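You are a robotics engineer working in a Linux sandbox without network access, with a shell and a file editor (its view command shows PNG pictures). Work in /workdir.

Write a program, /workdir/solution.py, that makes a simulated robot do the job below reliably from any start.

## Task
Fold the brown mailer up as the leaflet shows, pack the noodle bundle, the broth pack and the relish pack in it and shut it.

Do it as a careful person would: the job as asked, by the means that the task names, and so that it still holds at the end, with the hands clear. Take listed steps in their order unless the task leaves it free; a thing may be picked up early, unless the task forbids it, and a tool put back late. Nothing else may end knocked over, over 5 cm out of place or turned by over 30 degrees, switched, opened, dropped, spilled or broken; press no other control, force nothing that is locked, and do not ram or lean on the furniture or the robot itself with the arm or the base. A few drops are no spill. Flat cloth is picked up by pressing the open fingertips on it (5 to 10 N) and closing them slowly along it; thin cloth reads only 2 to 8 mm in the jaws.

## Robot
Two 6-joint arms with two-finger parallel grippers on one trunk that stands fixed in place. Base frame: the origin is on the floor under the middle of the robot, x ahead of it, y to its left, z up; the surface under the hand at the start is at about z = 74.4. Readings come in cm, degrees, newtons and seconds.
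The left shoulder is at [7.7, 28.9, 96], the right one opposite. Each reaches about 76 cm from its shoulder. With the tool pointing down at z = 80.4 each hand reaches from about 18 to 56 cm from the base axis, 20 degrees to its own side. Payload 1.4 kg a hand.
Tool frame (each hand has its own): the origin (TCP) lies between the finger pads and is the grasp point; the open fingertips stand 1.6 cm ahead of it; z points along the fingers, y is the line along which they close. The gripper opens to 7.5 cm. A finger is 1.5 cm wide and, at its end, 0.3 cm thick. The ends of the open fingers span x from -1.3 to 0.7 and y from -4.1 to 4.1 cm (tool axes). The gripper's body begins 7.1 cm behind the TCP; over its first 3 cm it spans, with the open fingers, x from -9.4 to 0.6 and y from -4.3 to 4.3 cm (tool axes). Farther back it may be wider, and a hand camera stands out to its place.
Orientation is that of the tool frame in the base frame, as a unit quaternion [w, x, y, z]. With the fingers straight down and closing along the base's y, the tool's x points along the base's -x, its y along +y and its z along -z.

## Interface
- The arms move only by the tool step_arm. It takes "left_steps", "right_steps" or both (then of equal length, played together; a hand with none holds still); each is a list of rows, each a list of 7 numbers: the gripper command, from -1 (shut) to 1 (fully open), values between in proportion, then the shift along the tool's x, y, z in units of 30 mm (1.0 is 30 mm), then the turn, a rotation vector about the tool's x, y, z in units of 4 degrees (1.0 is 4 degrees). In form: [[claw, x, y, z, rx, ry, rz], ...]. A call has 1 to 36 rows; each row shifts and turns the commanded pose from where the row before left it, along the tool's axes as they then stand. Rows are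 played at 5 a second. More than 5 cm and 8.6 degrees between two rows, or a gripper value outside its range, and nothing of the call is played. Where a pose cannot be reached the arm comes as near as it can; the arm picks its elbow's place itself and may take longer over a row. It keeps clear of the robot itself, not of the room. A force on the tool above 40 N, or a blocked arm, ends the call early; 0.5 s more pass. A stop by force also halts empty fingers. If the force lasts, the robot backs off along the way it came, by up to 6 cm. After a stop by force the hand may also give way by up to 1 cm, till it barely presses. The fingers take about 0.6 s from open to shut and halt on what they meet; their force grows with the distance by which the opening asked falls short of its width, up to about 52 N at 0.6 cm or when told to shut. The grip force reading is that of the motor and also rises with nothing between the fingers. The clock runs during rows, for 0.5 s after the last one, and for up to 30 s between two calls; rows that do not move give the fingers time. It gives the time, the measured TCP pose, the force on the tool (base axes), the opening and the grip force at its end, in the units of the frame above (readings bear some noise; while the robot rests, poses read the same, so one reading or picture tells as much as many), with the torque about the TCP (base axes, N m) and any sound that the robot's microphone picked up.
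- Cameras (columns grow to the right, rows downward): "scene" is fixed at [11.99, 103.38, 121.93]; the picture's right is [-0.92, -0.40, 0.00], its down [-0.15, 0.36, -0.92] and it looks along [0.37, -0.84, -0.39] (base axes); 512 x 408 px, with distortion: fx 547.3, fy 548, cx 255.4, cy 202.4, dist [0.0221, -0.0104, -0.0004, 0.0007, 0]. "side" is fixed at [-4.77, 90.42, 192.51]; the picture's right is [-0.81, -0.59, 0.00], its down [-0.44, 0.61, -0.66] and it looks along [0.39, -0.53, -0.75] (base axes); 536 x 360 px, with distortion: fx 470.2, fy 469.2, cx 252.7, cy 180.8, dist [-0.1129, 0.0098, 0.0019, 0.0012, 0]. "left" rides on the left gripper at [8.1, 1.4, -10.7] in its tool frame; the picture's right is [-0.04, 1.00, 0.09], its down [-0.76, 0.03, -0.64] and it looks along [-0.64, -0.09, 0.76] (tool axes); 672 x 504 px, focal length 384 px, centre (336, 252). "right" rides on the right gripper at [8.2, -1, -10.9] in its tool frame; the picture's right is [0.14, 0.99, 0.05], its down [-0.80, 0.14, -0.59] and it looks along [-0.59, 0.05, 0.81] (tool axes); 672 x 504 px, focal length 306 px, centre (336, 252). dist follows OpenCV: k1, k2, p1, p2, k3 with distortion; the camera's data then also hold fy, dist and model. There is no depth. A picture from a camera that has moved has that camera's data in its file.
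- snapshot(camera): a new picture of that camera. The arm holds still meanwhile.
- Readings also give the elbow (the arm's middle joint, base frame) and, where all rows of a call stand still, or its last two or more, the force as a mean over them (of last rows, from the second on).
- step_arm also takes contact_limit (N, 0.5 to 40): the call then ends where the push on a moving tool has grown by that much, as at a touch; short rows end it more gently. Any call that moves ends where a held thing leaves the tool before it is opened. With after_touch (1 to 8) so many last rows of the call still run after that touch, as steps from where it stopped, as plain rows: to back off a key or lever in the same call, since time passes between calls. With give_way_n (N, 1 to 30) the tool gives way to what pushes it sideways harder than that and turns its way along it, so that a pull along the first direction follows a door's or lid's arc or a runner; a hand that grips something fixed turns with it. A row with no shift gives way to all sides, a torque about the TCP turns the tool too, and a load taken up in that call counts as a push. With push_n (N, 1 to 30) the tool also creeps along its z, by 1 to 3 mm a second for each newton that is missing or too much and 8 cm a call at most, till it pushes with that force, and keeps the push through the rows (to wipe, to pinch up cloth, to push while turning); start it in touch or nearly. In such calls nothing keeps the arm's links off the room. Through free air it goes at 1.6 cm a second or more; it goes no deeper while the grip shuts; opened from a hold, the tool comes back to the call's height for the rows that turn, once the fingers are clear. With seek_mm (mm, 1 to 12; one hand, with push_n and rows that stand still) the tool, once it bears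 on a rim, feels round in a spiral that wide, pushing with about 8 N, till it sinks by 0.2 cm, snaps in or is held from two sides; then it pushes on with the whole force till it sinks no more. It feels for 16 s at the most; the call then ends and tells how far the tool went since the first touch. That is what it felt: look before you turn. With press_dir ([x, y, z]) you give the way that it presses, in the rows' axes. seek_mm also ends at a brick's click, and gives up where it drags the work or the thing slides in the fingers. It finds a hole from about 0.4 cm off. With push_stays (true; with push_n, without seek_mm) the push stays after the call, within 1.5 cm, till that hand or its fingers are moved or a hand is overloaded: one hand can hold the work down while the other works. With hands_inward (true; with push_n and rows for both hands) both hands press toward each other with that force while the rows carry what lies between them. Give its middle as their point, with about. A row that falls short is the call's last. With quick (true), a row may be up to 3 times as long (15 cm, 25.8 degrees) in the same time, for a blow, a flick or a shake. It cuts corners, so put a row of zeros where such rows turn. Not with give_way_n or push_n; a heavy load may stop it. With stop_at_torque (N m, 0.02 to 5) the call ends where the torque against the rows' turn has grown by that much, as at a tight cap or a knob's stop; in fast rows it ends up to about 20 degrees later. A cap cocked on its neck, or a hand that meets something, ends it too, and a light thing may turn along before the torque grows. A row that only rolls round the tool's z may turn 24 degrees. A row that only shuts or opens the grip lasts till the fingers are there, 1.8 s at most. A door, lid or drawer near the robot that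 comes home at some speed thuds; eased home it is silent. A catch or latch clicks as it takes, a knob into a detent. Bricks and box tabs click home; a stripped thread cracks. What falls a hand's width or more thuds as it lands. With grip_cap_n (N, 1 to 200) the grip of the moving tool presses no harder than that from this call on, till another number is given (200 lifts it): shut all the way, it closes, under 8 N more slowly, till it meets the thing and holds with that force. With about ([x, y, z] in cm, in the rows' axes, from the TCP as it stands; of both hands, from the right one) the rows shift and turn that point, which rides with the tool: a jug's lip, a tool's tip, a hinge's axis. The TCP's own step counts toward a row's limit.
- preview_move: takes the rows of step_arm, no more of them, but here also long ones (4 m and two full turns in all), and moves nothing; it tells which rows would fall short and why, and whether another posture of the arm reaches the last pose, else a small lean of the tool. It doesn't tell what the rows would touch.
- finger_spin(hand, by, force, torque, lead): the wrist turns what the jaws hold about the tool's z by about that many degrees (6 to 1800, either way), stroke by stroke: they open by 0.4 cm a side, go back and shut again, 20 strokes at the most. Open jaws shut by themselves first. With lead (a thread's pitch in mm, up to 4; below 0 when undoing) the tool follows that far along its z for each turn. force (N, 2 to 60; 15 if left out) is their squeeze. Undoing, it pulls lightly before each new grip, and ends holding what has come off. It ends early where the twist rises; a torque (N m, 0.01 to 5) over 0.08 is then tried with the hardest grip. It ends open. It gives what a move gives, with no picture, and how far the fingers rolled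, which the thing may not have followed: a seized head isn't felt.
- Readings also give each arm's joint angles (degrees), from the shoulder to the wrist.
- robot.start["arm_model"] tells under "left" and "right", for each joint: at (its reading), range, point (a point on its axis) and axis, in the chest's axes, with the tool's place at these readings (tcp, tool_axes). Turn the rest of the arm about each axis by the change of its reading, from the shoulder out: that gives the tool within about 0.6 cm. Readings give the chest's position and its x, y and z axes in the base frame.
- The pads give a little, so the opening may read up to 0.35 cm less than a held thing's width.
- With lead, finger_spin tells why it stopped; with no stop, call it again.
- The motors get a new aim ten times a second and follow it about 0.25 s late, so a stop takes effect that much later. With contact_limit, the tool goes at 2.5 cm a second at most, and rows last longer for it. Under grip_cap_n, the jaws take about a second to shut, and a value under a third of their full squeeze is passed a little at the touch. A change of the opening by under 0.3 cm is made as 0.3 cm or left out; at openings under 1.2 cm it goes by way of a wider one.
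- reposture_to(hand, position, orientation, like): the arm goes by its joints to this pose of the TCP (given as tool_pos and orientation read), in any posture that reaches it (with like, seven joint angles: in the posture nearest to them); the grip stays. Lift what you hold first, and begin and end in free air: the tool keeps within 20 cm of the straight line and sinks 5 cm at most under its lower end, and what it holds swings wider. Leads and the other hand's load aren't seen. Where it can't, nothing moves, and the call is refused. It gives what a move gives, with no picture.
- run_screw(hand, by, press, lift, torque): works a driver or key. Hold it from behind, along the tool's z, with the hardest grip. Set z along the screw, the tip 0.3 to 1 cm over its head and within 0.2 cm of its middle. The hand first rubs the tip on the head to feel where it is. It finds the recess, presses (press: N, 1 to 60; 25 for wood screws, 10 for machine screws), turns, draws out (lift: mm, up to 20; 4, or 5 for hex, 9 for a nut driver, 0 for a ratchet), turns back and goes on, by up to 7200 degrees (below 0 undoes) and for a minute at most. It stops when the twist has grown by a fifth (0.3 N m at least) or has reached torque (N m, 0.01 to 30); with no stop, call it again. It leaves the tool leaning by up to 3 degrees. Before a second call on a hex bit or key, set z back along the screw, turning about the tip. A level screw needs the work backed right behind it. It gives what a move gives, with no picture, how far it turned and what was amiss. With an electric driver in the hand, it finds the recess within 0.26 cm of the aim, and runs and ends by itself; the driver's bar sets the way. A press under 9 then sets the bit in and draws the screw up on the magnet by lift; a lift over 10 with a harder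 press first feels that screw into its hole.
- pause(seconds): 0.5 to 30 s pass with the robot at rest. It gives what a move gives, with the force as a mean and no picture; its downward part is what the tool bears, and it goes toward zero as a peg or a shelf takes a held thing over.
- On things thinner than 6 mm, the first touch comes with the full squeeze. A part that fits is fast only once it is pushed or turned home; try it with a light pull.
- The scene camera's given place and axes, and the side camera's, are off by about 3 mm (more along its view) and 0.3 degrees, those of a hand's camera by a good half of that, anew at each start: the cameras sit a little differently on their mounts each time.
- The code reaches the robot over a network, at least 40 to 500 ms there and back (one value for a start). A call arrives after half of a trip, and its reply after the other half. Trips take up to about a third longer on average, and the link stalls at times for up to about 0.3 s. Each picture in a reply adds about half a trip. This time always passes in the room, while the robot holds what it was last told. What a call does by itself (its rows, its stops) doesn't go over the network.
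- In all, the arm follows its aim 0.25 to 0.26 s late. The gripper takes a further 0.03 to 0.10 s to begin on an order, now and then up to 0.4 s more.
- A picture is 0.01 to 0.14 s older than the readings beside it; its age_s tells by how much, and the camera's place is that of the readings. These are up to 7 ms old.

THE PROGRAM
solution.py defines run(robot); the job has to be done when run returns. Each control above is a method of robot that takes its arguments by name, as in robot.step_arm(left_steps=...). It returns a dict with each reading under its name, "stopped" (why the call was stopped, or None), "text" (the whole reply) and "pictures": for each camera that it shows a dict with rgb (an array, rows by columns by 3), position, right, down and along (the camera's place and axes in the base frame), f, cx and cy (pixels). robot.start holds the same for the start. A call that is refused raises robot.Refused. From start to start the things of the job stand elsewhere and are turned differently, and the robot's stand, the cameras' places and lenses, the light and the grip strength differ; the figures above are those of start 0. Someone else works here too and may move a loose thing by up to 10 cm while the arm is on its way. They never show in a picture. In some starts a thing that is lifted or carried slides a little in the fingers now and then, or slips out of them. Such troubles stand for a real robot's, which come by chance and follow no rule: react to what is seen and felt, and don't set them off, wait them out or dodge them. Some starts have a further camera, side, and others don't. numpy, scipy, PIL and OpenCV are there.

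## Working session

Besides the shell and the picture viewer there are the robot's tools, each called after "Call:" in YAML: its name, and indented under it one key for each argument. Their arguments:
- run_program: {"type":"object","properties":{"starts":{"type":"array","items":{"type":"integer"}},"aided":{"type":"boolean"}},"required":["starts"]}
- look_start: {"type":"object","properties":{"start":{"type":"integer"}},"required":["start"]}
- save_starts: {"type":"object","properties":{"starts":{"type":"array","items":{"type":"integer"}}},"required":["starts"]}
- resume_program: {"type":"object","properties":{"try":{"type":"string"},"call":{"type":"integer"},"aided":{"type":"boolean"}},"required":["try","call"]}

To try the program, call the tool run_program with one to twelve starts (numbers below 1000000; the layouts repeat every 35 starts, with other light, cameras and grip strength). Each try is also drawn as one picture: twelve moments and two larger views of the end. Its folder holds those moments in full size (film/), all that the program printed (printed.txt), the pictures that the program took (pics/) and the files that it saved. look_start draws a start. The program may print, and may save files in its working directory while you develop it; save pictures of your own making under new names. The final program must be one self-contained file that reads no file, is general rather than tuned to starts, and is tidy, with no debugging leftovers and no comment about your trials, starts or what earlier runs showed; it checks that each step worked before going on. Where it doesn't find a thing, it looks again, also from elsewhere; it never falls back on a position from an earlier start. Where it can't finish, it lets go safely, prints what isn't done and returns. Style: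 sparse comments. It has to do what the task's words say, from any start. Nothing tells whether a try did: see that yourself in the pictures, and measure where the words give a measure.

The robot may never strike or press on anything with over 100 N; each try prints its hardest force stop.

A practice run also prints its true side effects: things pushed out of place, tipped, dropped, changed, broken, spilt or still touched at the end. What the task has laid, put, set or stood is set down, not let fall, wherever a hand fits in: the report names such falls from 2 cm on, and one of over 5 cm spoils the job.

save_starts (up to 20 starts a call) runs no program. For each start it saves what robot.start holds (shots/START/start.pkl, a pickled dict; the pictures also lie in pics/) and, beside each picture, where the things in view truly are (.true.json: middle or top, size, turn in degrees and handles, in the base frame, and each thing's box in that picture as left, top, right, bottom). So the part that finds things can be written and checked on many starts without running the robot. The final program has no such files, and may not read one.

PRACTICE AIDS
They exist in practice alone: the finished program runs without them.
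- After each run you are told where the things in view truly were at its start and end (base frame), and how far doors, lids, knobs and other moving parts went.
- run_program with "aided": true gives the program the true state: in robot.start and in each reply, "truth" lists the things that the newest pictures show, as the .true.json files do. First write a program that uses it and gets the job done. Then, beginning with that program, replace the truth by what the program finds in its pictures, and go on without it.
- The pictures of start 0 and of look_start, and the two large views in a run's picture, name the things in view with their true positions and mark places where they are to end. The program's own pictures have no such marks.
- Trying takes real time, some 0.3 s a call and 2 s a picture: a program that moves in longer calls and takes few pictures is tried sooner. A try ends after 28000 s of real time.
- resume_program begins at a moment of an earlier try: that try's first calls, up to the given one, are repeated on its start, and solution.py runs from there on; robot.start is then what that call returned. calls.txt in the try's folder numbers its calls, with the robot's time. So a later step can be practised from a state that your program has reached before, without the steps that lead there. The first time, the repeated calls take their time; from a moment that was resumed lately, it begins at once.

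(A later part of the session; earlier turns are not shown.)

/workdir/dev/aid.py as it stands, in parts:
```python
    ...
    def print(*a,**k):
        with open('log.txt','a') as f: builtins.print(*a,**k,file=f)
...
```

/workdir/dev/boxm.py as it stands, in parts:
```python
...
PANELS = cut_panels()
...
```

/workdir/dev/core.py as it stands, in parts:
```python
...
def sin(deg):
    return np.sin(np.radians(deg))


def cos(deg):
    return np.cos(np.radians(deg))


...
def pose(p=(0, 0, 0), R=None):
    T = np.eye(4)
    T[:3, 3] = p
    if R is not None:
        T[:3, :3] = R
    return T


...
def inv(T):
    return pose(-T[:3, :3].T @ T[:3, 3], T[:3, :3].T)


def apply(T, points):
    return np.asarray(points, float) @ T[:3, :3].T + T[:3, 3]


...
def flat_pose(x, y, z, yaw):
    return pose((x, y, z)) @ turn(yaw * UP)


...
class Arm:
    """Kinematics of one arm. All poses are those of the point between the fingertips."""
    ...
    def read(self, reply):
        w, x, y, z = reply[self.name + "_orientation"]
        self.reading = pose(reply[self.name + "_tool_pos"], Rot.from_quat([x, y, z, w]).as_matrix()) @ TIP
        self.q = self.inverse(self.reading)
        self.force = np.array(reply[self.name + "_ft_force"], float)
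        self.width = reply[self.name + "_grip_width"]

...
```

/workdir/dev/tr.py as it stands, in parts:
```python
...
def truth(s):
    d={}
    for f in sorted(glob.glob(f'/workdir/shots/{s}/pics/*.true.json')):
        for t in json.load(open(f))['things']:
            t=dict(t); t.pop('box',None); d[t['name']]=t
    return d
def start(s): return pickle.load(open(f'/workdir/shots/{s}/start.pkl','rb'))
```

View /tmp/a.png

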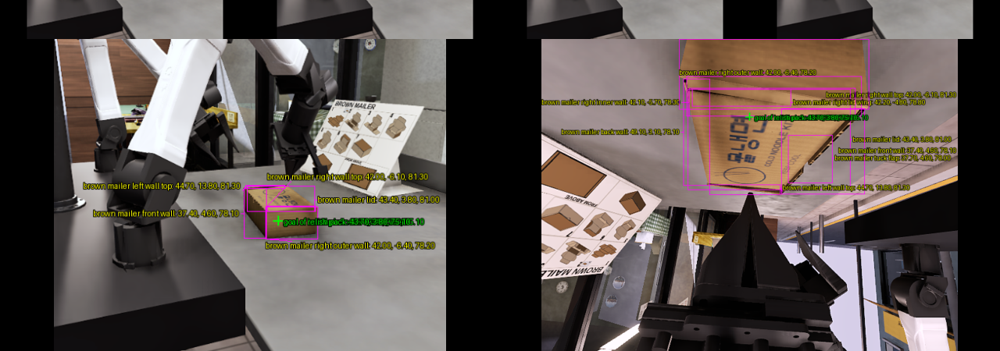

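```bash
cd /workdir/dev; cat flat.py err2.py body.py tr.py; ls ../runs | tr '\n' ' '; python3 - <<'E'
import json,glob,pickle
import numpy as np
for s in range(35):
    st=pickle.load(open(f'/workdir/shots/{s}/start.pkl','rb')); P=st['pictures']
    sz=[t['size'] for c in P for t in json.load(open(f'/workdir/shots/{s}/pics/000_{c}.true.json'))['things'] if t['name']=='brown mailer']
    print(s,sz[0][:2] if sz[0][:2]!=[20.6,11.8] else '',*[f"{c[:2]}{np.round(P[c]['position']).astype(int)}f{P[c]['f']:.0f}" for c in ('scene','side') if c in P],[round(P[c]['f']) for c in('left','right')],P['left']['rgb'].shape[:2],end=' | ' if s%2==0 else '\n')
print({k:v for k,v in P['left'].items() if k!='rgb'},{k:v for k,v in P['scene'].items() if k!='rgb'})
E
```

```text
from base0 import *
from tr import *
from scipy.ndimage import map_coordinates
from scipy.optimize import least_squares
HALF=np.array([(1.05,-12.15),(10.1,-12.15),(10.15,-11.95),(13.3,-11.75),(15.6,-10.3),(15.6,-6.5),(15.3,-6.1),(15.3,-5.9),(16.65,-5.9),(16.7,-5.6),(23.5,-5.2),(23.5,-4.2),(23.5,4.2),(23.5,5.2),(16.7,5.6),(16.65,5.9),(15.3,5.9),(15.3,6.1),(15.6,6.5),(15.6,10.3),(13.3,11.75),(10.15,11.95),(10.2,12.5),(11.5,13.2),(13,14.9),(14.6,17.3),(14.6,21.1),(9.3,23),(9.2,23.7),(8.8,23.8),(8.7,27.6),(8.1,28.9),(6.7,29.5)])
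def samples(H,step=.5):
    P=[];N=[];I=[]
    for s in (1,-1):
        Q=np.vstack([H,[0,H[-1,1]]])
        for i,(a,b) in enumerate(zip(Q[:-1],Q[1:])):
            L=np.linalg.norm(b-a)
            if L<.9: continue
            for t in np.linspace(.3/L,1-.3/L,max(2,int(L/step))):
                p=a+t*(b-a)
                if p[0]>23.3 and 1.6<abs(p[1])<4.4: continue
                P.append([s*p[0],p[1],.15]);N.append([s*(b-a)[1]/L,-(b-a)[0]/L,0]);I.append((i,t))
    return np.array(P),np.array(N),np.array(I)
def cam(c): 
    R=np.c_[c['right'],c['down'],c['along']]; u,_,v=np.linalg.svd(R); return np.array(c['position'],float),u@v
def proj(c,p,R,P):
    X=(P-p)@R; return X[:,:2]/np.maximum(X[:,2:],1e-3)*c['f']+[c['cx']-.5,c['cy']-.5]
def fit(c,p,R,H=HALF,ranges=(45,30,20,12,8,5,3,3)):
    im=cv2.GaussianBlur(c['rgb'].astype('f4'),(0,0),.8)
    P0,N,I=samples(H)
    for k,rg in enumerate(ranges):
        P=P0.copy()
        U=proj(c,p,R,P); T=proj(c,p,R,P+.05*np.cross([0,0,1],N))-U; T/=np.linalg.norm(T,axis=1,keepdims=True)+1e-9
        n=np.c_[T[:,1],-T[:,0]]; n*=np.sign(((proj(c,p,R,P+.05*N)-U)*n).sum(1))[:,None]
        t=np.arange(-rg-5,rg+5.01,.5); G=U[:,None]+t[None,:,None]*n[:,None]
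        S=cv2.remap(im,G[...,0].astype('f4'),G[...,1].astype('f4'),cv2.INTER_LINEAR,borderValue=0)
        br=np.log((S[...,0]+8)/(S[...,2]+8)); d=S[...,0]-S[...,2]; lum=S.mean(2)
        g=(d[:,9:-11]-d[:,11:-9]); ok=(br[:,:-20]-br[:,20:]>.2)&(lum[:,20:]>.3*lum[:,:-20])&(lum[:,20:]>35)
        sc=g*ok*(1-.5*np.abs(t[10:-10])/rg); j=sc.argmax(1); a=np.arange(len(j)); good=(sc[a,j]>3)&(j>0)&(j<g.shape[1]-1)&(((P-p)@R)[:,2]>3)
        j=np.clip(j,1,g.shape[1]-2); den=g[a,j-1]-2*g[a,j]+g[a,j+1]
        off=t[10:-10][j]+.5*np.clip(.5*(g[a,j-1]-g[a,j+1])/np.minimum(den,-1e-3),-1,1); E=U+off[:,None]*n
        if good.sum()<30: return None
        def res(x): return np.r_[((proj(c,p+x[:3],Rot.from_rotvec(x[3:]).as_matrix()@R,P[good])-E[good])*n[good]).sum(1),x[:3]*(rg if k<3 else .1)]
        o=least_squares(res,np.zeros(6),loss='cauchy',f_scale=rg/6); x=o.x
        p=p+x[:3];R=Rot.from_rotvec(x[3:]).as_matrix()@R
    ray=np.c_[(E-[c['cx']-.5,c['cy']-.5])/c['f'],np.ones(len(E))]@R.T; W=p+ray*((.15-p[2])/ray[:,2:])
    return dict(p=p,R=R,rms=np.median(np.abs(o.fun)),n=good.sum(),W=W[good],I=I[good],N=N[good],d=((W-P)*N).sum(1)[good],J=o.jac,E=E[good])
def boxpose(d):
    m=d['brown mailer']; a=np.radians(m['yaw']); c=np.array(m['centre'],float)
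    Z={'left inner wall':(-20.41,0),'right inner wall':(20.41,0),'left wall top':(-16.99,0),'right wall top':(16.99,0),'left outer wall':(-13.5,0),'right outer wall':(13.5,0),'front wall':(0,-9.03),'back wall':(0,9.07),'left front ear':(-12.62,-8.92),'right front ear':(12.62,-8.92),'left back ear':(-12.62,8.92),'right back ear':(12.62,8.92)}
    A=[0j];B=[complex(*c[:2])]
    for k,v in Z.items():
        if 'brown mailer '+k in d: A.append(complex(*v));B.append(complex(*d['brown mailer '+k]['centre'][:2]))
    A=np.array(A);B=np.array(B)
    if len(A)>2:
        a=np.angle(((B-B.mean())*np.conj(A-A.mean())).sum()); z=B.mean()-A.mean()*np.exp(1j*a); c[:2]=z.real,z.imag
    c[2]=(c[2]+sum(m['foot_top_z']))/3
    return c,Rot.from_rotvec([0,0,a]).as_matrix()
if __name__=='__main__':
    F=[]
    for s in range(35):
        st=start(s); b,B=boxpose(truth(s))
        for h in SIGN:
            c=st['pictures'][h]; p,R=cam(c); o=fit(c,B.T@(p-b),B.T@R)
            if o and o['n']>120:
                dR=B@o['R']@R.T; t=pose(st,h)[0]
                if s<12: print(s,h,o['n'],round(o['rms'],2),'dtcp',b+B@o['p']+dR@(t-p)-t,'drot',np.degrees(Rot.from_matrix(dR).as_rotvec()))
                if o['rms']<.8: F.append((c,o))
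    H=HALF.copy()
    for it in range(6):
        I=np.vstack([o['I'] for c,o in F]); d=np.hstack([o['d'] for c,o in F]); N=np.vstack([o['N']*np.c_[np.sign(o['W'][:,0]),np.ones((o['n'],2))] for c,o in F])[:,:2]
        i=I[:,0].astype(int); t=I[:,1:]
        def res(x):
            D=x.reshape(-1,2); D=np.vstack([D,[0,D[-1,1]]]); return np.r_[((D[i]*(1-t)+D[i+1]*t)*N).sum(1)-d,x*.5]
        H=H+least_squares(res,np.zeros(H.size),loss='soft_l1',f_scale=.05).x.reshape(-1,2)
        F=[(c,fit(c,o['p'],o['R'],H,(4,4,4,3,3))) for c,o in F]; print(len(F),np.mean([o['rms'] for c,o in F]))
    print(H.round(2).tolist()); np.save('H.npy',H)
from flat import *
D=pickle.load(open('err.pkl','rb'))
def grav(h,q):
    def U(q):
        p,R=fk(h,q); r=np.radians(q); e=26.4*np.cos(r[1]); w=e+25.22*np.cos(r[1]+r[2]-.24)
        return (1.2*e/2+.9*(e+w)/2+.45*(w+3.7*np.cos(r[1:4].sum()))+.4*(w+7.4*np.cos(r[1:4].sum()))+.7*(p+R@[-4.4,0,-10])[2])*.0981
    return np.array([-(U(q+.01*v)-U(q))/np.radians(.01) for v in np.eye(6)])
G={'off':6,'tp':3,'tr':3,'bp':3,'br':3,'grav':6,'back':6,'gain':6,'sg':6}
def model(h,o,P):
    q=o['q']+P['off']+P['grav']*o['g']+P['back']*np.sign(o['q1']-o['q0'])+P['gain']*(o['q']-[20,30,90,50,90,0])/100+P['sg']*np.tanh(o['g']/.05)
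    p,R=fk(h,q); p=p+R@P['tp']; R=R@Rot.from_rotvec(np.radians(P['tr'])).as_matrix()
    b=np.array([6,30*SIGN[h],92]); Rb=Rot.from_rotvec(np.radians(P['br'])).as_matrix()
    return b+Rb@(p-b)+P['bp'],Rb@R
import sys
for use in sys.argv[1:]:
  verbose=use.endswith('!'); use=use.rstrip('!').split(','); print(use)
  for (s,h),O in D.items():
    for o in O: o['g']=grav(h,o['q'])
    def un(x):
        P={k:np.zeros(n) for k,n in G.items()}; i=0
        for k in use: P[k]=x[i:i+G[k]]; i+=G[k]
        return P
    def res(x):
        P=un(x); E=[]
        for o in O:
            p,R=model(h,o,P); E.append(np.r_[(p-o['t'])*10,np.degrees(Rot.from_matrix(R@o['T'].T).as_rotvec())*4])
        return np.r_[np.ravel(E),x*.1]
    f=least_squares(res,np.zeros(sum(G[k] for k in use)),loss='soft_l1'); E=f.fun[:6*len(O)].reshape(-1,6)
    print(' ',s,h[0],'mm',1.48*np.median(np.abs(E[:,:3]),0),'deg',1.48*np.median(np.abs(E[:,3:]),0)/4,*([f'{k}{v}' for k,v in un(f.x).items() if k in use] if verbose else []))
from core import *
def capsules(a,q,w=0):
    az=-a.side*q[0]; out,ac=np.array([cos(az),sin(az),0]),np.array([-sin(az),cos(az),0])
    u,f,d,x0,fn=(sin(t)*out+cos(t)*UP for t in (q[1],q[1]+q[2]-ELBOW_BEND,sum(q[1:4]),sum(q[1:4])+90,q[1]+q[2]-90))
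    S=a.root+2*out; E=S+UPPER_ARM*u; J=E+FOREARM*f; W=J+WRIST*d; T=a.forward(q); t=lambda *p: apply(T,p)
    return dict(S=S,E=E,J=J,W=W,T=T,ac=ac,x0=x0,fn=fn,d=d)
import json,glob,pickle
def truth(s):
    d={}
    for f in sorted(glob.glob(f'/workdir/shots/{s}/pics/*.true.json')):
        for t in json.load(open(f))['things']:
            t=dict(t); t.pop('box',None); d[t['name']]=t
    return d
def start(s): return pickle.load(open(f'/workdir/shots/{s}/start.pkl','rb'))
003_start0 004_start0 005_start0 006_start0 007_start0 008_start0 008_start4 008_start7 009_start4 010_start4 011_start4 012_start0 013_start0 014_start0 015_start0 016_start0 017_start0 018_start7 019_start7 020_start7 021_start7 022_start7 023_start7 024_start7 025_start7 026_start7 027_start7 028_start7 029_start7 030_start7 031_start7 032_start7 033_start7 034_start7 035_start7 036_start7 037_start7 038_start7 039_start7 040_start7 041_start7 042_start7 043_start7 044_start7 045_start7 046_start7 047_start7 048_start7 049_start7 0  sc[ 12 103 122]f547 si[ -5  90 193]f470 [384, 306] (504, 672) | 1  sc[ 33 106 126]f422 si[  6  98 193]f475 [359, 355] (504, 672)
2  sc[ 17  97 128]f418 si[ 11 154 182]f452 [334, 322] (504, 672) | 3  sc[  6 108 113]f445 si[ 21 -69 163]f324 [360, 379] (504, 672)
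4  sc[ -2  94 128]f524 si[-60 118 187]f452 [347, 328] (504, 672) | 5  sc[ -4  90 124]f428 si[ 89  68 142]f349 [329, 314] (504, 672)
6  sc[ -5  85 115]f379 si[ 42  75 161]f432 [320, 305] (504, 672) | 7  sc[  0 -84 110]f541 si[ 18  83 150]f444 [305, 327] (504, 672)
8  sc[  4  92 126]f445 si[  2 -69 205]f397 [324, 348] (504, 672) | 9  sc[  5 103 112]f399 si[-26 138 193]f443 [311, 347] (504, 672)
10  sc[ 36 -93 121]f448 si[ 37  80 138]f434 [306, 314] (504, 672) | 11  sc[ 38 141 115]f564 si[ 15  94 195]f439 [344, 355] (504, 672)
12  sc[ 30 102 120]f403 si[  8 104 182]f461 [305, 366] (504, 672) | 13  sc[  32 -119  115]f558 si[  2  61 160]f399 [344, 359] (504, 672)
14  sc[ 19 -75 123]f476 si[ 17  87 151]f456 [316, 361] (504, 672) | 15  sc[ 27 150 122]f558 si[  1  84 157]f403 [330, 304] (504, 672)
16  sc[ 34  84 116]f483 si[ 25  44 171]f461 [327, 323] (504, 672) | 17  sc[ 16 -78 106]f558 si[   3 -125  186]f447 [367, 312] (504, 672)
18  sc[ 44 -78 121]f448 si[ 42 -66 194]f395 [364, 338] (504, 672) | 19  sc[ 57  98 122]f452 si[ 15  69 157]f436 [333, 322] (504, 672)
20  sc[  4 164 144]f547 si[ 37  82 150]f402 [320, 314] (504, 672) | 21  sc[ 31  96 130]f483 si[ -2 -65 204]f400 [308, 323] (504, 672)
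22  sc[ 12 112 117]f558 si[-22  93 192]f461 [304, 377] (504, 672) | 23  sc[ 27 131 122]f564 si[ 25  99 185]f452 [311, 367] (504, 672)
24  sc[ 31 130 126]f570 si[ 29  67 163]f430 [318, 376] (504, 672) | 25  sc[ 47 -99 133]f467 si[  1  67 159]f370 [334, 358] (504, 672)
26  sc[ 33 102 128]f426 si[ 99 -33 175]f374 [329, 363] (504, 672) | 27  sc[ 12  94 117]f420 si[ 24  95 189]f452 [309, 319] (504, 672)
28  sc[ 30 100 125]f481 si[ 21 143 200]f461 [339, 319] (504, 672) | 29  sc[ -3  96 114]f411 si[ 29 -63 148]f360 [349, 337] (504, 672)
30  sc[ 33 -74 119]f511 si[ 28 -77 182]f424 [376, 323] (504, 672) | 31  sc[  9  87 117]f478 si[  8 102 227]f461 [375, 372] (504, 672)
32  sc[ 47  98 108]f495 si[ 22  75 158]f452 [348, 348] (504, 672) | 33  sc[ 26  81 121]f397 si[  9 133 181]f452 [328, 380] (504, 672)
34  sc[ 14  80 131]f476 si[ 90 -45 166]f384 [342, 325] (504, 672) | {'position': array([ 19.25,   5.3 , 106.4 ]), 'right': array([ 0.1159,  0.9929, -0.0242]), 'down': array([ 0.8296, -0.0834,  0.5521]), 'along': array([ 0.5462, -0.084 , -0.8335]), 'f': 341.6, 'cx': 336.0, 'cy': 252.0, 'age_s': 0.029} {'position': array([ 13.96,  80.11, 130.84]), 'right': array([-0.9061, -0.4231,  0.    ]), 'down': array([-0.2047,  0.4384, -0.8752]), 'along': array([ 0.3703, -0.793 , -0.4838]), 'f': 476.2, 'cx': 259.6, 'cy': 201.4, 'fy': 476.6, 'dist': array([ 0.0537, -0.0112,  0.0002, -0.0007,  0.    ]), 'model': 'radial', 'age_s': 0.024}
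```

```bash
cd /workdir/dev; cat > /tmp/v.py <<'E'
from tr import *
import cv2,numpy as np
rows=[]
for s in (3,10,20,28):
    P=start(s)['pictures']; rows.append(np.hstack([cv2.resize(P[c]['rgb'],(380,285),interpolation=cv2.INTER_AREA) for c in ('scene','side','left','right')]))
cv2.imwrite('/tmp/a.png',np.vstack(rows)[...,::-1])
E
./py /tmp/v.py; ./py err2.py 'off,tp,bp,br!' off,tp,bp,br,back off,tp,bp,br,grav,sg off,tp,tr,bp,br,gain; cat e5.py | head -30
```

```text
['off', 'tp', 'bp', 'br']
  0 l mm [1.24 1.16 0.28] deg [0.2  0.34 0.11] off[ 0.13  0.38 -0.28  3.57  0.86 -6.15] tp[ 0.16  0.01 -0.11] bp[ 1.34 -0.35 -0.36] br[ 0.72 -0.48 -0.13]
  0 r mm [1.28 0.73 0.42] deg [0.3  0.18 0.16] off[ 0.36  0.75  0.55  0.86  2.23 -1.5 ] tp[-0.12 -0.21  0.12] bp[ 0.76  0.31 -0.03] br[-0.15 -1.01  0.35]
  4 l mm [0.7  0.68 0.27] deg [0.15 0.22 0.23] off[-0.22 -0.43  0.87 -5.05 -1.17  5.05] tp[ 0.32  0.1  -0.44] bp[-1.57  0.34  0.25] br[ 0.32 -0.06  0.22]
  4 r mm [0.83 0.67 0.34] deg [0.14 0.18 0.14] off[-0.17  0.93  0.5  -1.57 -1.46 -0.37] tp[ 0.05 -0.04  0.14] bp[-0.3  -0.27  0.34] br[-0.29 -0.93 -0.17]
  7 l mm [1.08 1.09 0.3 ] deg [0.12 0.26 0.28] off[0.19 0.61 0.43 3.49 0.88 1.71] tp[-0.4  -0.12  0.29] bp[ 1.82  0.03 -0.33] br[ 0.33 -0.87 -0.19]
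  7 r mm [0.76 0.99 0.26] deg [0.13 0.12 0.17] off[-0.04  0.6  -0.57 -2.2   1.17 -1.68] tp[ 0.5  -0.03 -0.4 ] bp[-1.27  0.34  0.13] br[ 0.06 -0.31 -0.04]
['off', 'tp', 'bp', 'br', 'back']
  0 l mm [0.93 0.7  0.54] deg [0.14 0.31 0.11]
  0 r mm [0.43 0.56 0.33] deg [0.27 0.18 0.05]
  4 l mm [0.47 0.46 0.22] deg [0.13 0.24 0.07]
  4 r mm [0.4  0.37 0.33] deg [0.15 0.11 0.1 ]
  7 l mm [0.43 0.36 0.39] deg [0.28 0.17 0.07]
  7 r mm [0.5  0.44 0.19] deg [0.11 0.13 0.06]
['off', 'tp', 'bp', 'br', 'grav', 'sg']
  0 l mm [0.67 0.85 0.39] deg [0.14 0.13 0.15]
  0 r mm [0.73 0.66 0.43] deg [0.2  0.11 0.16]
  4 l mm [0.51 0.67 0.19] deg [0.08 0.07 0.18]
  4 r mm [0.73 0.54 0.32] deg [0.06 0.06 0.13]
  7 l mm [0.44 0.92 0.27] deg [0.11 0.11 0.23]
  7 r mm [0.97 0.8  0.16] deg [0.12 0.13 0.17]
['off', 'tp', 'tr', 'bp', 'br', 'gain']
  0 l mm [0.67 0.98 0.49] deg [0.12 0.1  0.14]
  0 r mm [0.71 0.71 0.25] deg [0.11 0.1  0.14]
  4 l mm [0.43 0.52 0.32] deg [0.09 0.11 0.1 ]
  4 r mm [0.71 0.53 0.28] deg [0.07 0.09 0.12]
  7 l mm [0.48 0.99 0.34] deg [0.06 0.15 0.18]
  7 r mm [0.61 0.59 0.22] deg [0.07 0.06 0.17]
def run(robot):
    m=begin(robot); L,R=m.arms; B=tbox(robot.start); W=lambda *f: B[:3,:3]@f; zt=B[2,3]
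    g=lambda x,y,z: hand([x,y,zt+z],150,-15)
    m.swing(L,g(42,5,3)); m.move(L,g(42,5,.3),L.loaded(g(42,5,.3),-8*UP),speed=1); note(m,'press',L,B=pose([0,0,zt]))
    for x,y in ((41,7),(40,9),(39.5,11),(43,4),(43,1)): m.move(L,L.loaded(g(x,y,.3),-8*UP),speed=.7); note(m,'drag',L,B=pose([0,0,zt]))
    m.move(L,L.now,pose(9*UP)@L.now); B=tbox(m.reply)
    f=lambda y,z,r: B@hand([-4,y,z],180,-10,-r)@pose([0,3.75,0])
    inner=(0,3.75,0)
    m.swing(L,f(-13,4,8),7.5); m.move(L,f(-13,.7,8)); m.settle(L,f(-13,.7,8))
    m.move(L,f(-13,-.4,8),f(-10.5,-.2,8),speed=.6); note(m,'edge',L)
    T=f(-12.2,0,2.3); m.move(L,L.loaded(T,W(0,2,-18),(0,1.5,0)),speed=.8); note(m,'down',L)
    m.grip(L,0,8); note(m,'squeeze',L)
    for a in (2,8,16,26):
        m.move(L,L.loaded(turn(W(-a,0,0),apply(T,inner))@T,W(0,0,-18),inner),speed=.6); note(m,f'rot{a}',L)
    m.grip(L,7.5); m.move(L,L.now,pose(W(0,-1,1))@L.now,pose(W(0,-1,7))@L.now); note(m,'rel'); B=tbox(m.reply)
    f=lambda y,z: B@hand([-5,y,z],180,-15,-20)
    m.swing(L,f(-14,8),0)
    hold=lambda z: B@hand([4,1.5,z],0,-35)
    m.swing(R,hold(8),3); m.move(R,hold(.4),speed=1); m.move(R,R.loaded(hold(.4),W(0,0,-18)),speed=1); note(m,'hold',R)
    m.move(L,f(-13.5,.3),f(-11,.3),speed=.8); note(m,'under',L)
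    if tangles(m.reply)['F']<5: return
    arc=lambda a,r=4.: L.loaded(f(-5.9-r*cos(a)-.4,r*sin(a)),W(0,3*sin(a),3*cos(a)))
    off=lambda a,r=4.: f(-5.9-r*cos(a)-.4,r*sin(a))
    a0=10
    for a in (50,70,90,110,130,150):
        m.move(L,*[arc(t) for t in np.arange(a0,a+1,10)],speed=1); note(m,f'to{a}',L)
        a0=max(10,a-70)
        m.move(L,*[off(t) for t in np.arange(a,a0-1,-10)],speed=1); note(m,f'back{a0}')
    m.take(robot.pause(seconds=20)); note(m,'20s')
    m.move(L,*[arc(t) for t in np.arange(a0,a+1,10)],speed=1); m.take(robot.pause(seconds=20)); note(m,f'to{a}',L)
```

View /tmp/a.png

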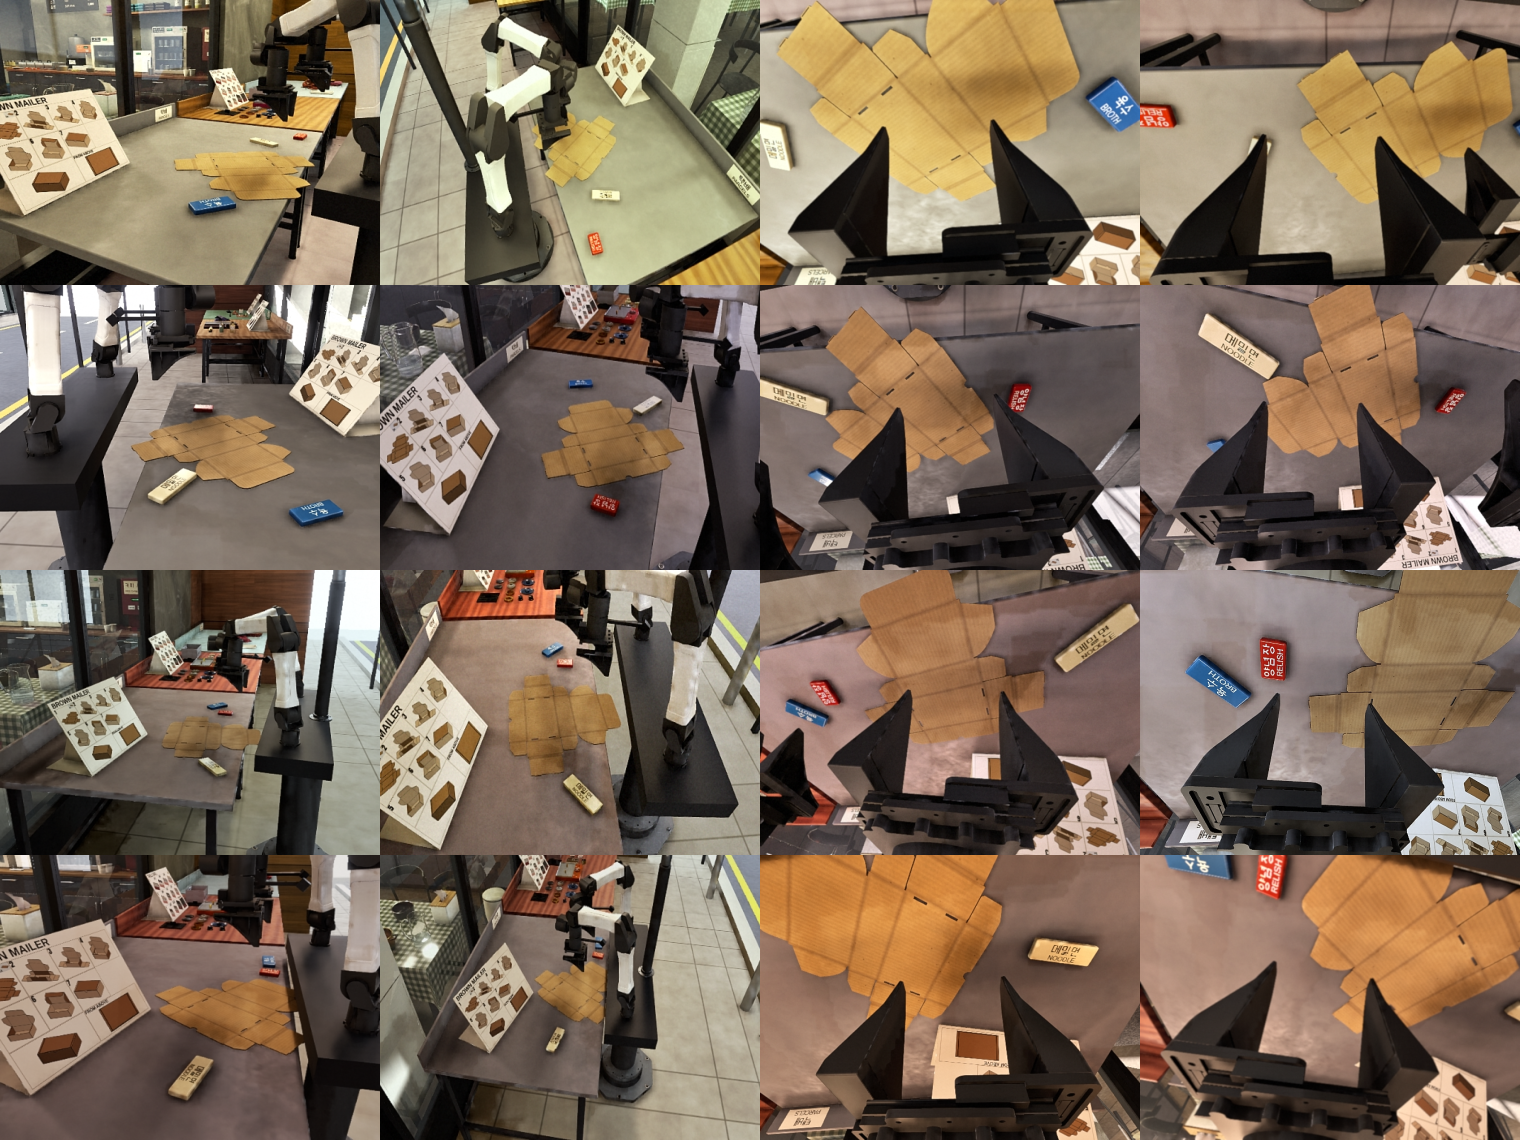

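```bash
cd /workdir/dev; cat > /tmp/v.py <<'E'
from core import *
from tr import *
np.set_printoptions(precision=2,suppress=True,linewidth=200)
C=pickle.load(open('cal.pkl','rb'))
for k in C: print(k,C[k][9:12])
rows=[]
for s in (0,4,7):
  st=start(s); ims=[]
  for h,sd in (('left',1),('right',-1)):
    a=Arm(h,sd); a.read(st); p=st['pictures'][h]; Cg=pose(p['position'],np.c_[p['right'],p['down'],p['along']]); K=inv(Cg)@a.reading
    for y in (-3.75,3.75):
        X,Z=np.meshgrid(np.arange(-5,2,.04),np.arange(1.5,-5,-.04)); P=apply(K,np.dstack([X,X*0+y,Z])); U=(P[...,:2]/P[...,2:]*p['f']+[p['cx']-.5,p['cy']-.5]).astype('f4')
        im=cv2.remap(p['rgb'],U[...,0],U[...,1],cv2.INTER_LINEAR); im=(255*(im/255)**.6).astype('u1')
        o=np.array([(-4.4,-3.8),(-2.5,-2.2),(-.5,0),(.5,0),(.6,-4.8)]); cv2.polylines(im,[np.c_[(o[:,0]+5)/.04,(1.5-o[:,1])/.04].astype('i4')],False,(0,255,0))
        ims.append(im)
  rows.append(np.hstack(ims))
cv2.imwrite('/tmp/a.png',np.vstack(rows)[...,::-1])
E
./py /tmp/v.py
```

```text
(0, 'left') [ 0.16  0.02 -0.13]
(0, 'right') [-0.12 -0.22  0.1 ]
(4, 'left') [ 0.32  0.1  -0.45]
(4, 'right') [ 0.05 -0.04  0.12]
(7, 'left') [-0.4  -0.12  0.27]
(7, 'right') [ 0.5  -0.02 -0.41]
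```

View /tmp/a.png

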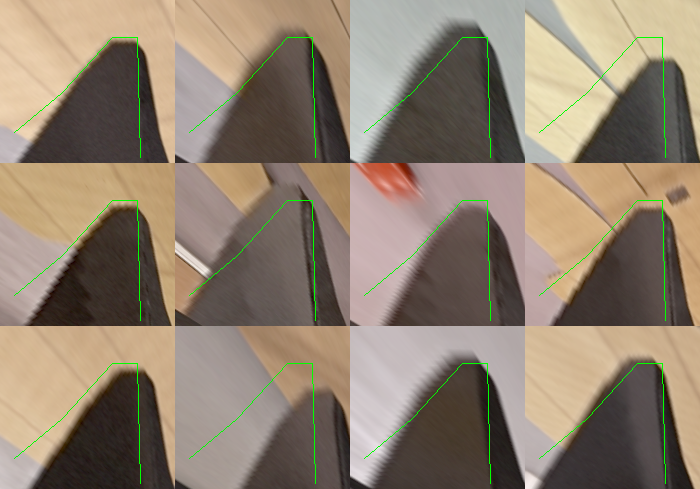

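```bash
cd /workdir/dev; cat > /tmp/v.py <<'E'
from core import *
from tr import *
np.set_printoptions(precision=2,suppress=True,linewidth=200)
C=pickle.load(open('cal.pkl','rb')); D={}
for s in range(35):
  st=start(s)
  for h,sd in (('left',1),('right',-1)):
    a=Arm(h,sd); a.read(st); p=st['pictures'][h]; Cg=pose(p['position'],np.c_[p['right'],p['down'],p['along']]); K=inv(Cg)@a.reading; U=[]
    for y in (-3.9,3.9):
        P=apply(K,[0,y,0]); u=(P[:2]/P[2]*p['f']+[p['cx']-.5,p['cy']-.5]).astype(int)
        g=cv2.resize(p['rgb'][u[1]-25:u[1]+25,u[0]-25:u[0]+25].mean(2),None,fx=4,fy=4); t=(np.median(g[:60])+np.percentile(g,8))/2
        n,lab=cv2.connectedComponents((g<t).astype('u1')); k=np.bincount(lab[-1][lab[-1]>0]).argmax(); ys,xs=np.nonzero(lab==k); top=ys<ys.min()+12
        U.append((u-25+(np.array([xs[top].mean(),ys[top].mean()])+.5)/4-.5-[p['cx']-.5,p['cy']-.5])/p['f'])
    D[s,h]=K,np.array(U)
def res(m,t,K,U): P=apply(K,np.array([(m[0],-m[1],0),(m[0],m[1],0)])-t); return ((P[:,:2]/P[:,2:]-U)*340).ravel()
m=least_squares(lambda m: np.concatenate([res(m,0,*d) for d in D.values()]),[.3,3.9],loss='soft_l1',f_scale=3).x; print(m)
T={k:least_squares(lambda t:res(m,t,*d),np.zeros(3)) for k,d in D.items()}
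for k in C: print(k,C[k][9:12],T[k].x,np.abs(T[k].fun).max().round(2))
print(1.48*np.median(np.abs([t.x for t in T.values()]),0))
E
./py /tmp/v.py; sed -n 1,30p e4.py | cut -c1-220; ls ../runs/008_start7 ../runs/008_start7/pics | tr '\n' ' '
```

```text
[0.41 3.96]
(0, 'left') [ 0.16  0.02 -0.13] [ 0.15  0.07 -0.15] 0.37
(0, 'right') [-0.12 -0.22  0.1 ] [-0.1  -0.2   0.21] 0.04
(4, 'left') [ 0.32  0.1  -0.45] [ 0.27  0.13 -0.27] 0.1
(4, 'right') [ 0.05 -0.04  0.12] [ 0.05 -0.01  0.16] 0.18
(7, 'left') [-0.4  -0.12  0.27] [-0.47 -0.13  0.43] 0.54
(7, 'right') [ 0.5  -0.02 -0.41] [ 0.47 -0.02 -0.38] 0.18
[0.23 0.11 0.23]
def run(robot):
    m=begin(robot); L,R=m.arms; B=tbox(robot.start); W=lambda *f: B[:3,:3]@f
    twist(m,flat_pose(40,-2,B[2,3],-170)); twist(m,flat_pose(41,-2,B[2,3],-195)); B=tbox(m.reply)
    hold=lambda z: B@hand([0,4.5,z],90,-35)
    m.swing(R,hold(4),7); m.move(R,hold(.4),speed=1); m.move(R,R.loaded(hold(.4),W(0,-3,-16)),speed=1); note(m,'hold',R)
    for lean in (15,30,45,60):
        B=tbox(m.reply)
        f=lambda y,z: B@tool([3,y,z],[0,sin(lean),-cos(lean)],[1,0,0])@pose([0,-2.5,0])
        m.swing(L,f(-13.4,4),5); m.move(L,f(-13.2,.9)); m.settle(L,f(-13.2,.9)); z=.3*sin(lean)
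        for y,z,F in ((-13.1,z,(0,0,-2)),(-12.,z,(0,4,-2)),(-12.2,z,(0,8,-5)),(-12.2,z,(0,8,-1)),(-12.2,z+.2,(0,8,1)),(-12.2,z+.5,(0,8,1.5))):
            m.move(L,L.loaded(f(y,z),W(*F)),speed=.5); note(m,f's{lean}',L,B=tbox(m.reply)@pose([0,2.5*cos(lean),2.5*sin(lean)]))
            if tangles(m.reply)['F']>3: break
        if lean==60:
            for a in (15,30,45):
                m.move(L,L.loaded(f(-5.9-6.3*cos(a),.2+6.3*sin(a)),W(0,8*cos(a)+2*sin(a),-8*sin(a)+2*cos(a))),speed=.6); note(m,f'up{a}',L)
        m.move(L,pose(W(0,-1.5,0))@L.now,f(-14,5),speed=.8); note(m,'rel')
        if lean<60: m.move(L,f(-11,4),f(-11,-.5),f(-11,4)); note(m,'flat')
    f=lambda y,z: B@tool([3,y,z],[0,sin(45),-cos(45)],[1,0,0])
    m.move(L,f(-14.5,3),opening=0); m.move(L,f(-13.5,.3),f(-10.5,.3),speed=.8); note(m,'under',L)
    if tangles(m.reply)['F']<5: return
    arc=lambda a,r=4.3: f(-5.9-r*cos(a)-.3,r*sin(a))
    a0=10
    for a in (50,70,90,110,130,150):
        m.move(L,*[arc(t) for t in np.arange(a0,a+1,10)],speed=1); note(m,f'to{a}',L)
        a0=max(10,a-100)
        m.move(L,*[arc(t) for t in np.arange(a,a0-1,-10)],speed=1); note(m,f'back{a0}')
    m.take(robot.pause(seconds=20)); note(m,'20s')
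    m.move(L,*[arc(t) for t in np.arange(a0,a+1,10)],speed=1); m.take(robot.pause(seconds=20)); note(m,f'to{a}',L)
    m.move(L,*[arc(t) for t in np.arange(a,19,-10)],speed=1); note(m,f'back{a0}')
    m.move(R,hold(2)); note(m,'up')
../runs/008_start7: calls.txt film film.png log.pkl pics printed.txt solution.py  ../runs/008_start7/pics: 000_left.json 000_left.png 000_right.json 000_right.png 000_scene.json 000_scene.png 000_side.json 000_side.png 004_left.json 004_left.png 006_left.json 006_left.png 009_left.json 009_left.png 011_left.json 011_left.png 014_left.json 014_left.png 016_left.json 016_left.png 019_left.json 019_left.png 021_left.json 021_left.png 024_left.json 024_left.png 026_left.json 026_left.png 029_left.json 029_left.png 031_left.json 031_left.png 034_left.json 034_left.png 036_left.json 036_left.png 039_left.json 039_left.png 041_left.json 041_left.png 044_left.json 044_left.png 046_left.json 046_left.png 049_left.json 049_left.png 051_left.json 051_left.png 054_left.json 054_left.png 056_left.json 056_left.png 059_left.json 059_left.png 061_left.json 061_left.png 064_left.json 064_left.png 066_left.json 066_left.png 068_left.json 068_left.png 071_left.json 071_left.png 074_left.json 074_left.png 076_left.json 076_left.png 080_right.json 080_right.png 083_right.json 083_right.png 085_right.json 085_right.png 087_right.json 087_right.png 090_right.json 090_right.png 092_right.json 092_right.png 094_right.json 094_right.png 097_right.json 097_right.png 099_right.json 099_right.png 101_right.json 101_right.png 104_right.json 104_right.png 106_right.json 106_right.png 108_right.json 108_right.png 111_right.json 111_right.png 113_right.json 113_right.png 115_right.json 115_right.png 118_right.json 118_right.png 120_right.json 120_right.png 122_right.json 122_right.png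 125_right.json 125_right.png 127_right.json 127_right.png 129_right.json 129_right.png 131_right.json 131_right.png 134_right.json 134_right.png 136_right.json 136_right.png 138_right.json 138_right.png 140_right.json 140_right.png 143_right.json 143_right.png 145_right.json 145_right.png 147_right.json 147_right.png 
```

```bash
cd /workdir/dev; cat > /tmp/v.py <<'E'
from core import *
from tr import *
np.set_printoptions(precision=2,suppress=True,linewidth=200)
def pr(p,P):
    X=(P-p['position'])@np.c_[p['right'],p['down'],p['along']]
    return cv2.projectPoints(X,np.zeros(3),np.zeros(3),np.array([[p['f'],0,p['cx']],[0,p['f'],p['cy']],[0,0,1.]]),np.array(p.get('dist',np.zeros(5))))[0][:,0]
def col(p,P):
    U=pr(p,P).astype(int); h,w=p['rgb'].shape[:2]; U=U[(U>=0).all(1)&(U<[w,h]).all(1)]
    if len(U)<len(P)/2: return np.full(3,np.nan)
    c=p['rgb'][U[:,1],U[:,0]]+4.; c=np.log(c[c.max(1)>45]); 
    return np.median(np.c_[c[:,0]-c[:,1],c[:,1]-c[:,2],c[:,1]],0) if len(c)>len(P)/3 else np.full(3,np.nan)
R={}
rng=np.random.default_rng(0)
for s in range(35):
    st=start(s); t=truth(s); m=t['brown mailer']; B=flat_pose(*m['centre'],m['yaw'])
    for c,p in st['pictures'].items():
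        a=col(p,apply(B,rng.uniform([-9,-10,0],[9,22,0],(200,3)))); ring=np.array([(26*cos(k),8+27*sin(k),0) for k in range(0,360,3)]); ring=apply(B,ring); g=col(p,ring[ring[:,0]>m['centre'][0]-10])
        R.setdefault('card',[]).append(a); R.setdefault('counter',[]).append(g); R.setdefault('card-',[]).append(a-g)
        if c in('scene','side'):
          for n in ('noodle bundle','broth pack','relish pack'):
            if n in t: k=t[n]; R.setdefault(n+'-',[]).append(col(p,apply(flat_pose(*k['centre'],k['yaw']),rng.uniform([-.45,-.4,.5],[.45,.4,.5],(100,3))*k['size']))-g)
for k,v in R.items(): print(k,*np.nanpercentile(v,[1,10,50,90,99],axis=0).T)
m=truth(7)['brown mailer']; B=flat_pose(*m['centre'],m['yaw'])
for f in sorted(glob.glob('/workdir/runs/008_start7/pics/*left.json'))[::4]:
    p=json.load(open(f)); p={k:np.array(v) if isinstance(v,list) else v for k,v in p.items()}; p['rgb']=cv2.imread(f[:-4]+'png')[...,::-1]
    try: print(col(p,apply(B,rng.uniform([-9,-10,0],[9,22,0],(200,3)))),end='')
    except KeyError: print(p.keys()); break
E
./py /tmp/v.py 2>&1 | grep -v Warn
```

```text
card [0.13 0.17 0.27 0.37 0.44] [0.31 0.35 0.46 0.57 0.68] [4.65 4.75 4.95 5.15 5.31]
counter [-0.03  0.02  0.11  0.2   0.26] [-0.03  0.01  0.08  0.18  0.26] [4.39 4.62 4.86 5.08 5.24]
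card- [0.04 0.1  0.16 0.2  0.25] [0.25 0.3  0.36 0.48 0.56] [-0.15 -0.08  0.08  0.25  0.4 ]
noodle bundle- [-0.13 -0.08 -0.02  0.02  0.05] [-0.08  0.01  0.11  0.26  0.32] [-0.91  0.22  0.44  0.6   0.81]
broth pack- [-0.91 -0.76 -0.41 -0.16 -0.  ] [-0.64 -0.48 -0.35 -0.15 -0.03] [-0.87 -0.54 -0.09  0.28  0.76]
relish pack- [-0.    0.05  0.43  0.73  0.91] [-0.08 -0.01  0.09  0.26  0.32] [-0.84 -0.55 -0.15  0.19  0.54]
[0.27 0.36 4.9 ][0.24 0.34 4.96][0.25 0.36 4.96][0.24 0.34 5.06][0.28 0.36 4.93][0.24 0.35 4.98][0.24 0.35 5.04][0.24 0.35 4.96]
```

```bash
cd /workdir/dev; cat > maps.py <<'E'
from core import *
from tr import *
exec(open('boxm.py').read())
def pr(p,P):
    X=(P-p['position'])@np.c_[p['right'],p['down'],p['along']]
    return cv2.projectPoints(X,np.zeros(3),np.zeros(3),np.array([[p['f'],0,p['cx']],[0,p['f'],p['cy']],[0,0,1.]]),np.array(p.get('dist',np.zeros(5))))[0][:,0]
k=1.6
px=lambda P:(np.c_[70-P[:,1],90-P[:,0]]*k).astype('i4')
def tile(s):
    st=start(s); z=truth(s)['brown mailer']['centre'][2]; Y,X=np.meshgrid(70-np.arange(140*k)/k,90-np.arange(85*k)/k); p=st['pictures']['side']
    U=pr(p,np.c_[X.ravel(),Y.ravel(),X.ravel()*0+z]).reshape(*X.shape,2).astype('f4'); im=cv2.remap(p['rgb'],U[...,0],U[...,1],cv2.INTER_LINEAR)
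    cv2.putText(im,str(s),(2,12),0,.45,(255,255,0),1); return im
def outline(im,B,c=(0,255,0)):
    m=np.zeros(im.shape[:2],'u1')
    for n in PANELS: o=np.array(PANELS[n][3]); cv2.fillPoly(m,[px(apply(B,np.c_[o,o[:,0]*0]))],1)
    cv2.drawContours(im,cv2.findContours(m,0,1)[0],-1,c)
def sheet(T,cols=6):
    T=T+[T[0]*0]*(-len(T)%cols); cv2.imwrite('/tmp/a.png',np.vstack([np.hstack(T[i:i+cols]) for i in range(0,len(T),cols)])[...,::-1])
if __name__=='__main__':
    T=[tile(s) for s in range(35)]
    for im in T: outline(im,flat_pose(31.2,4,0,-107))
    sheet(T)
E
./py maps.py
```

```text
(no output)
```

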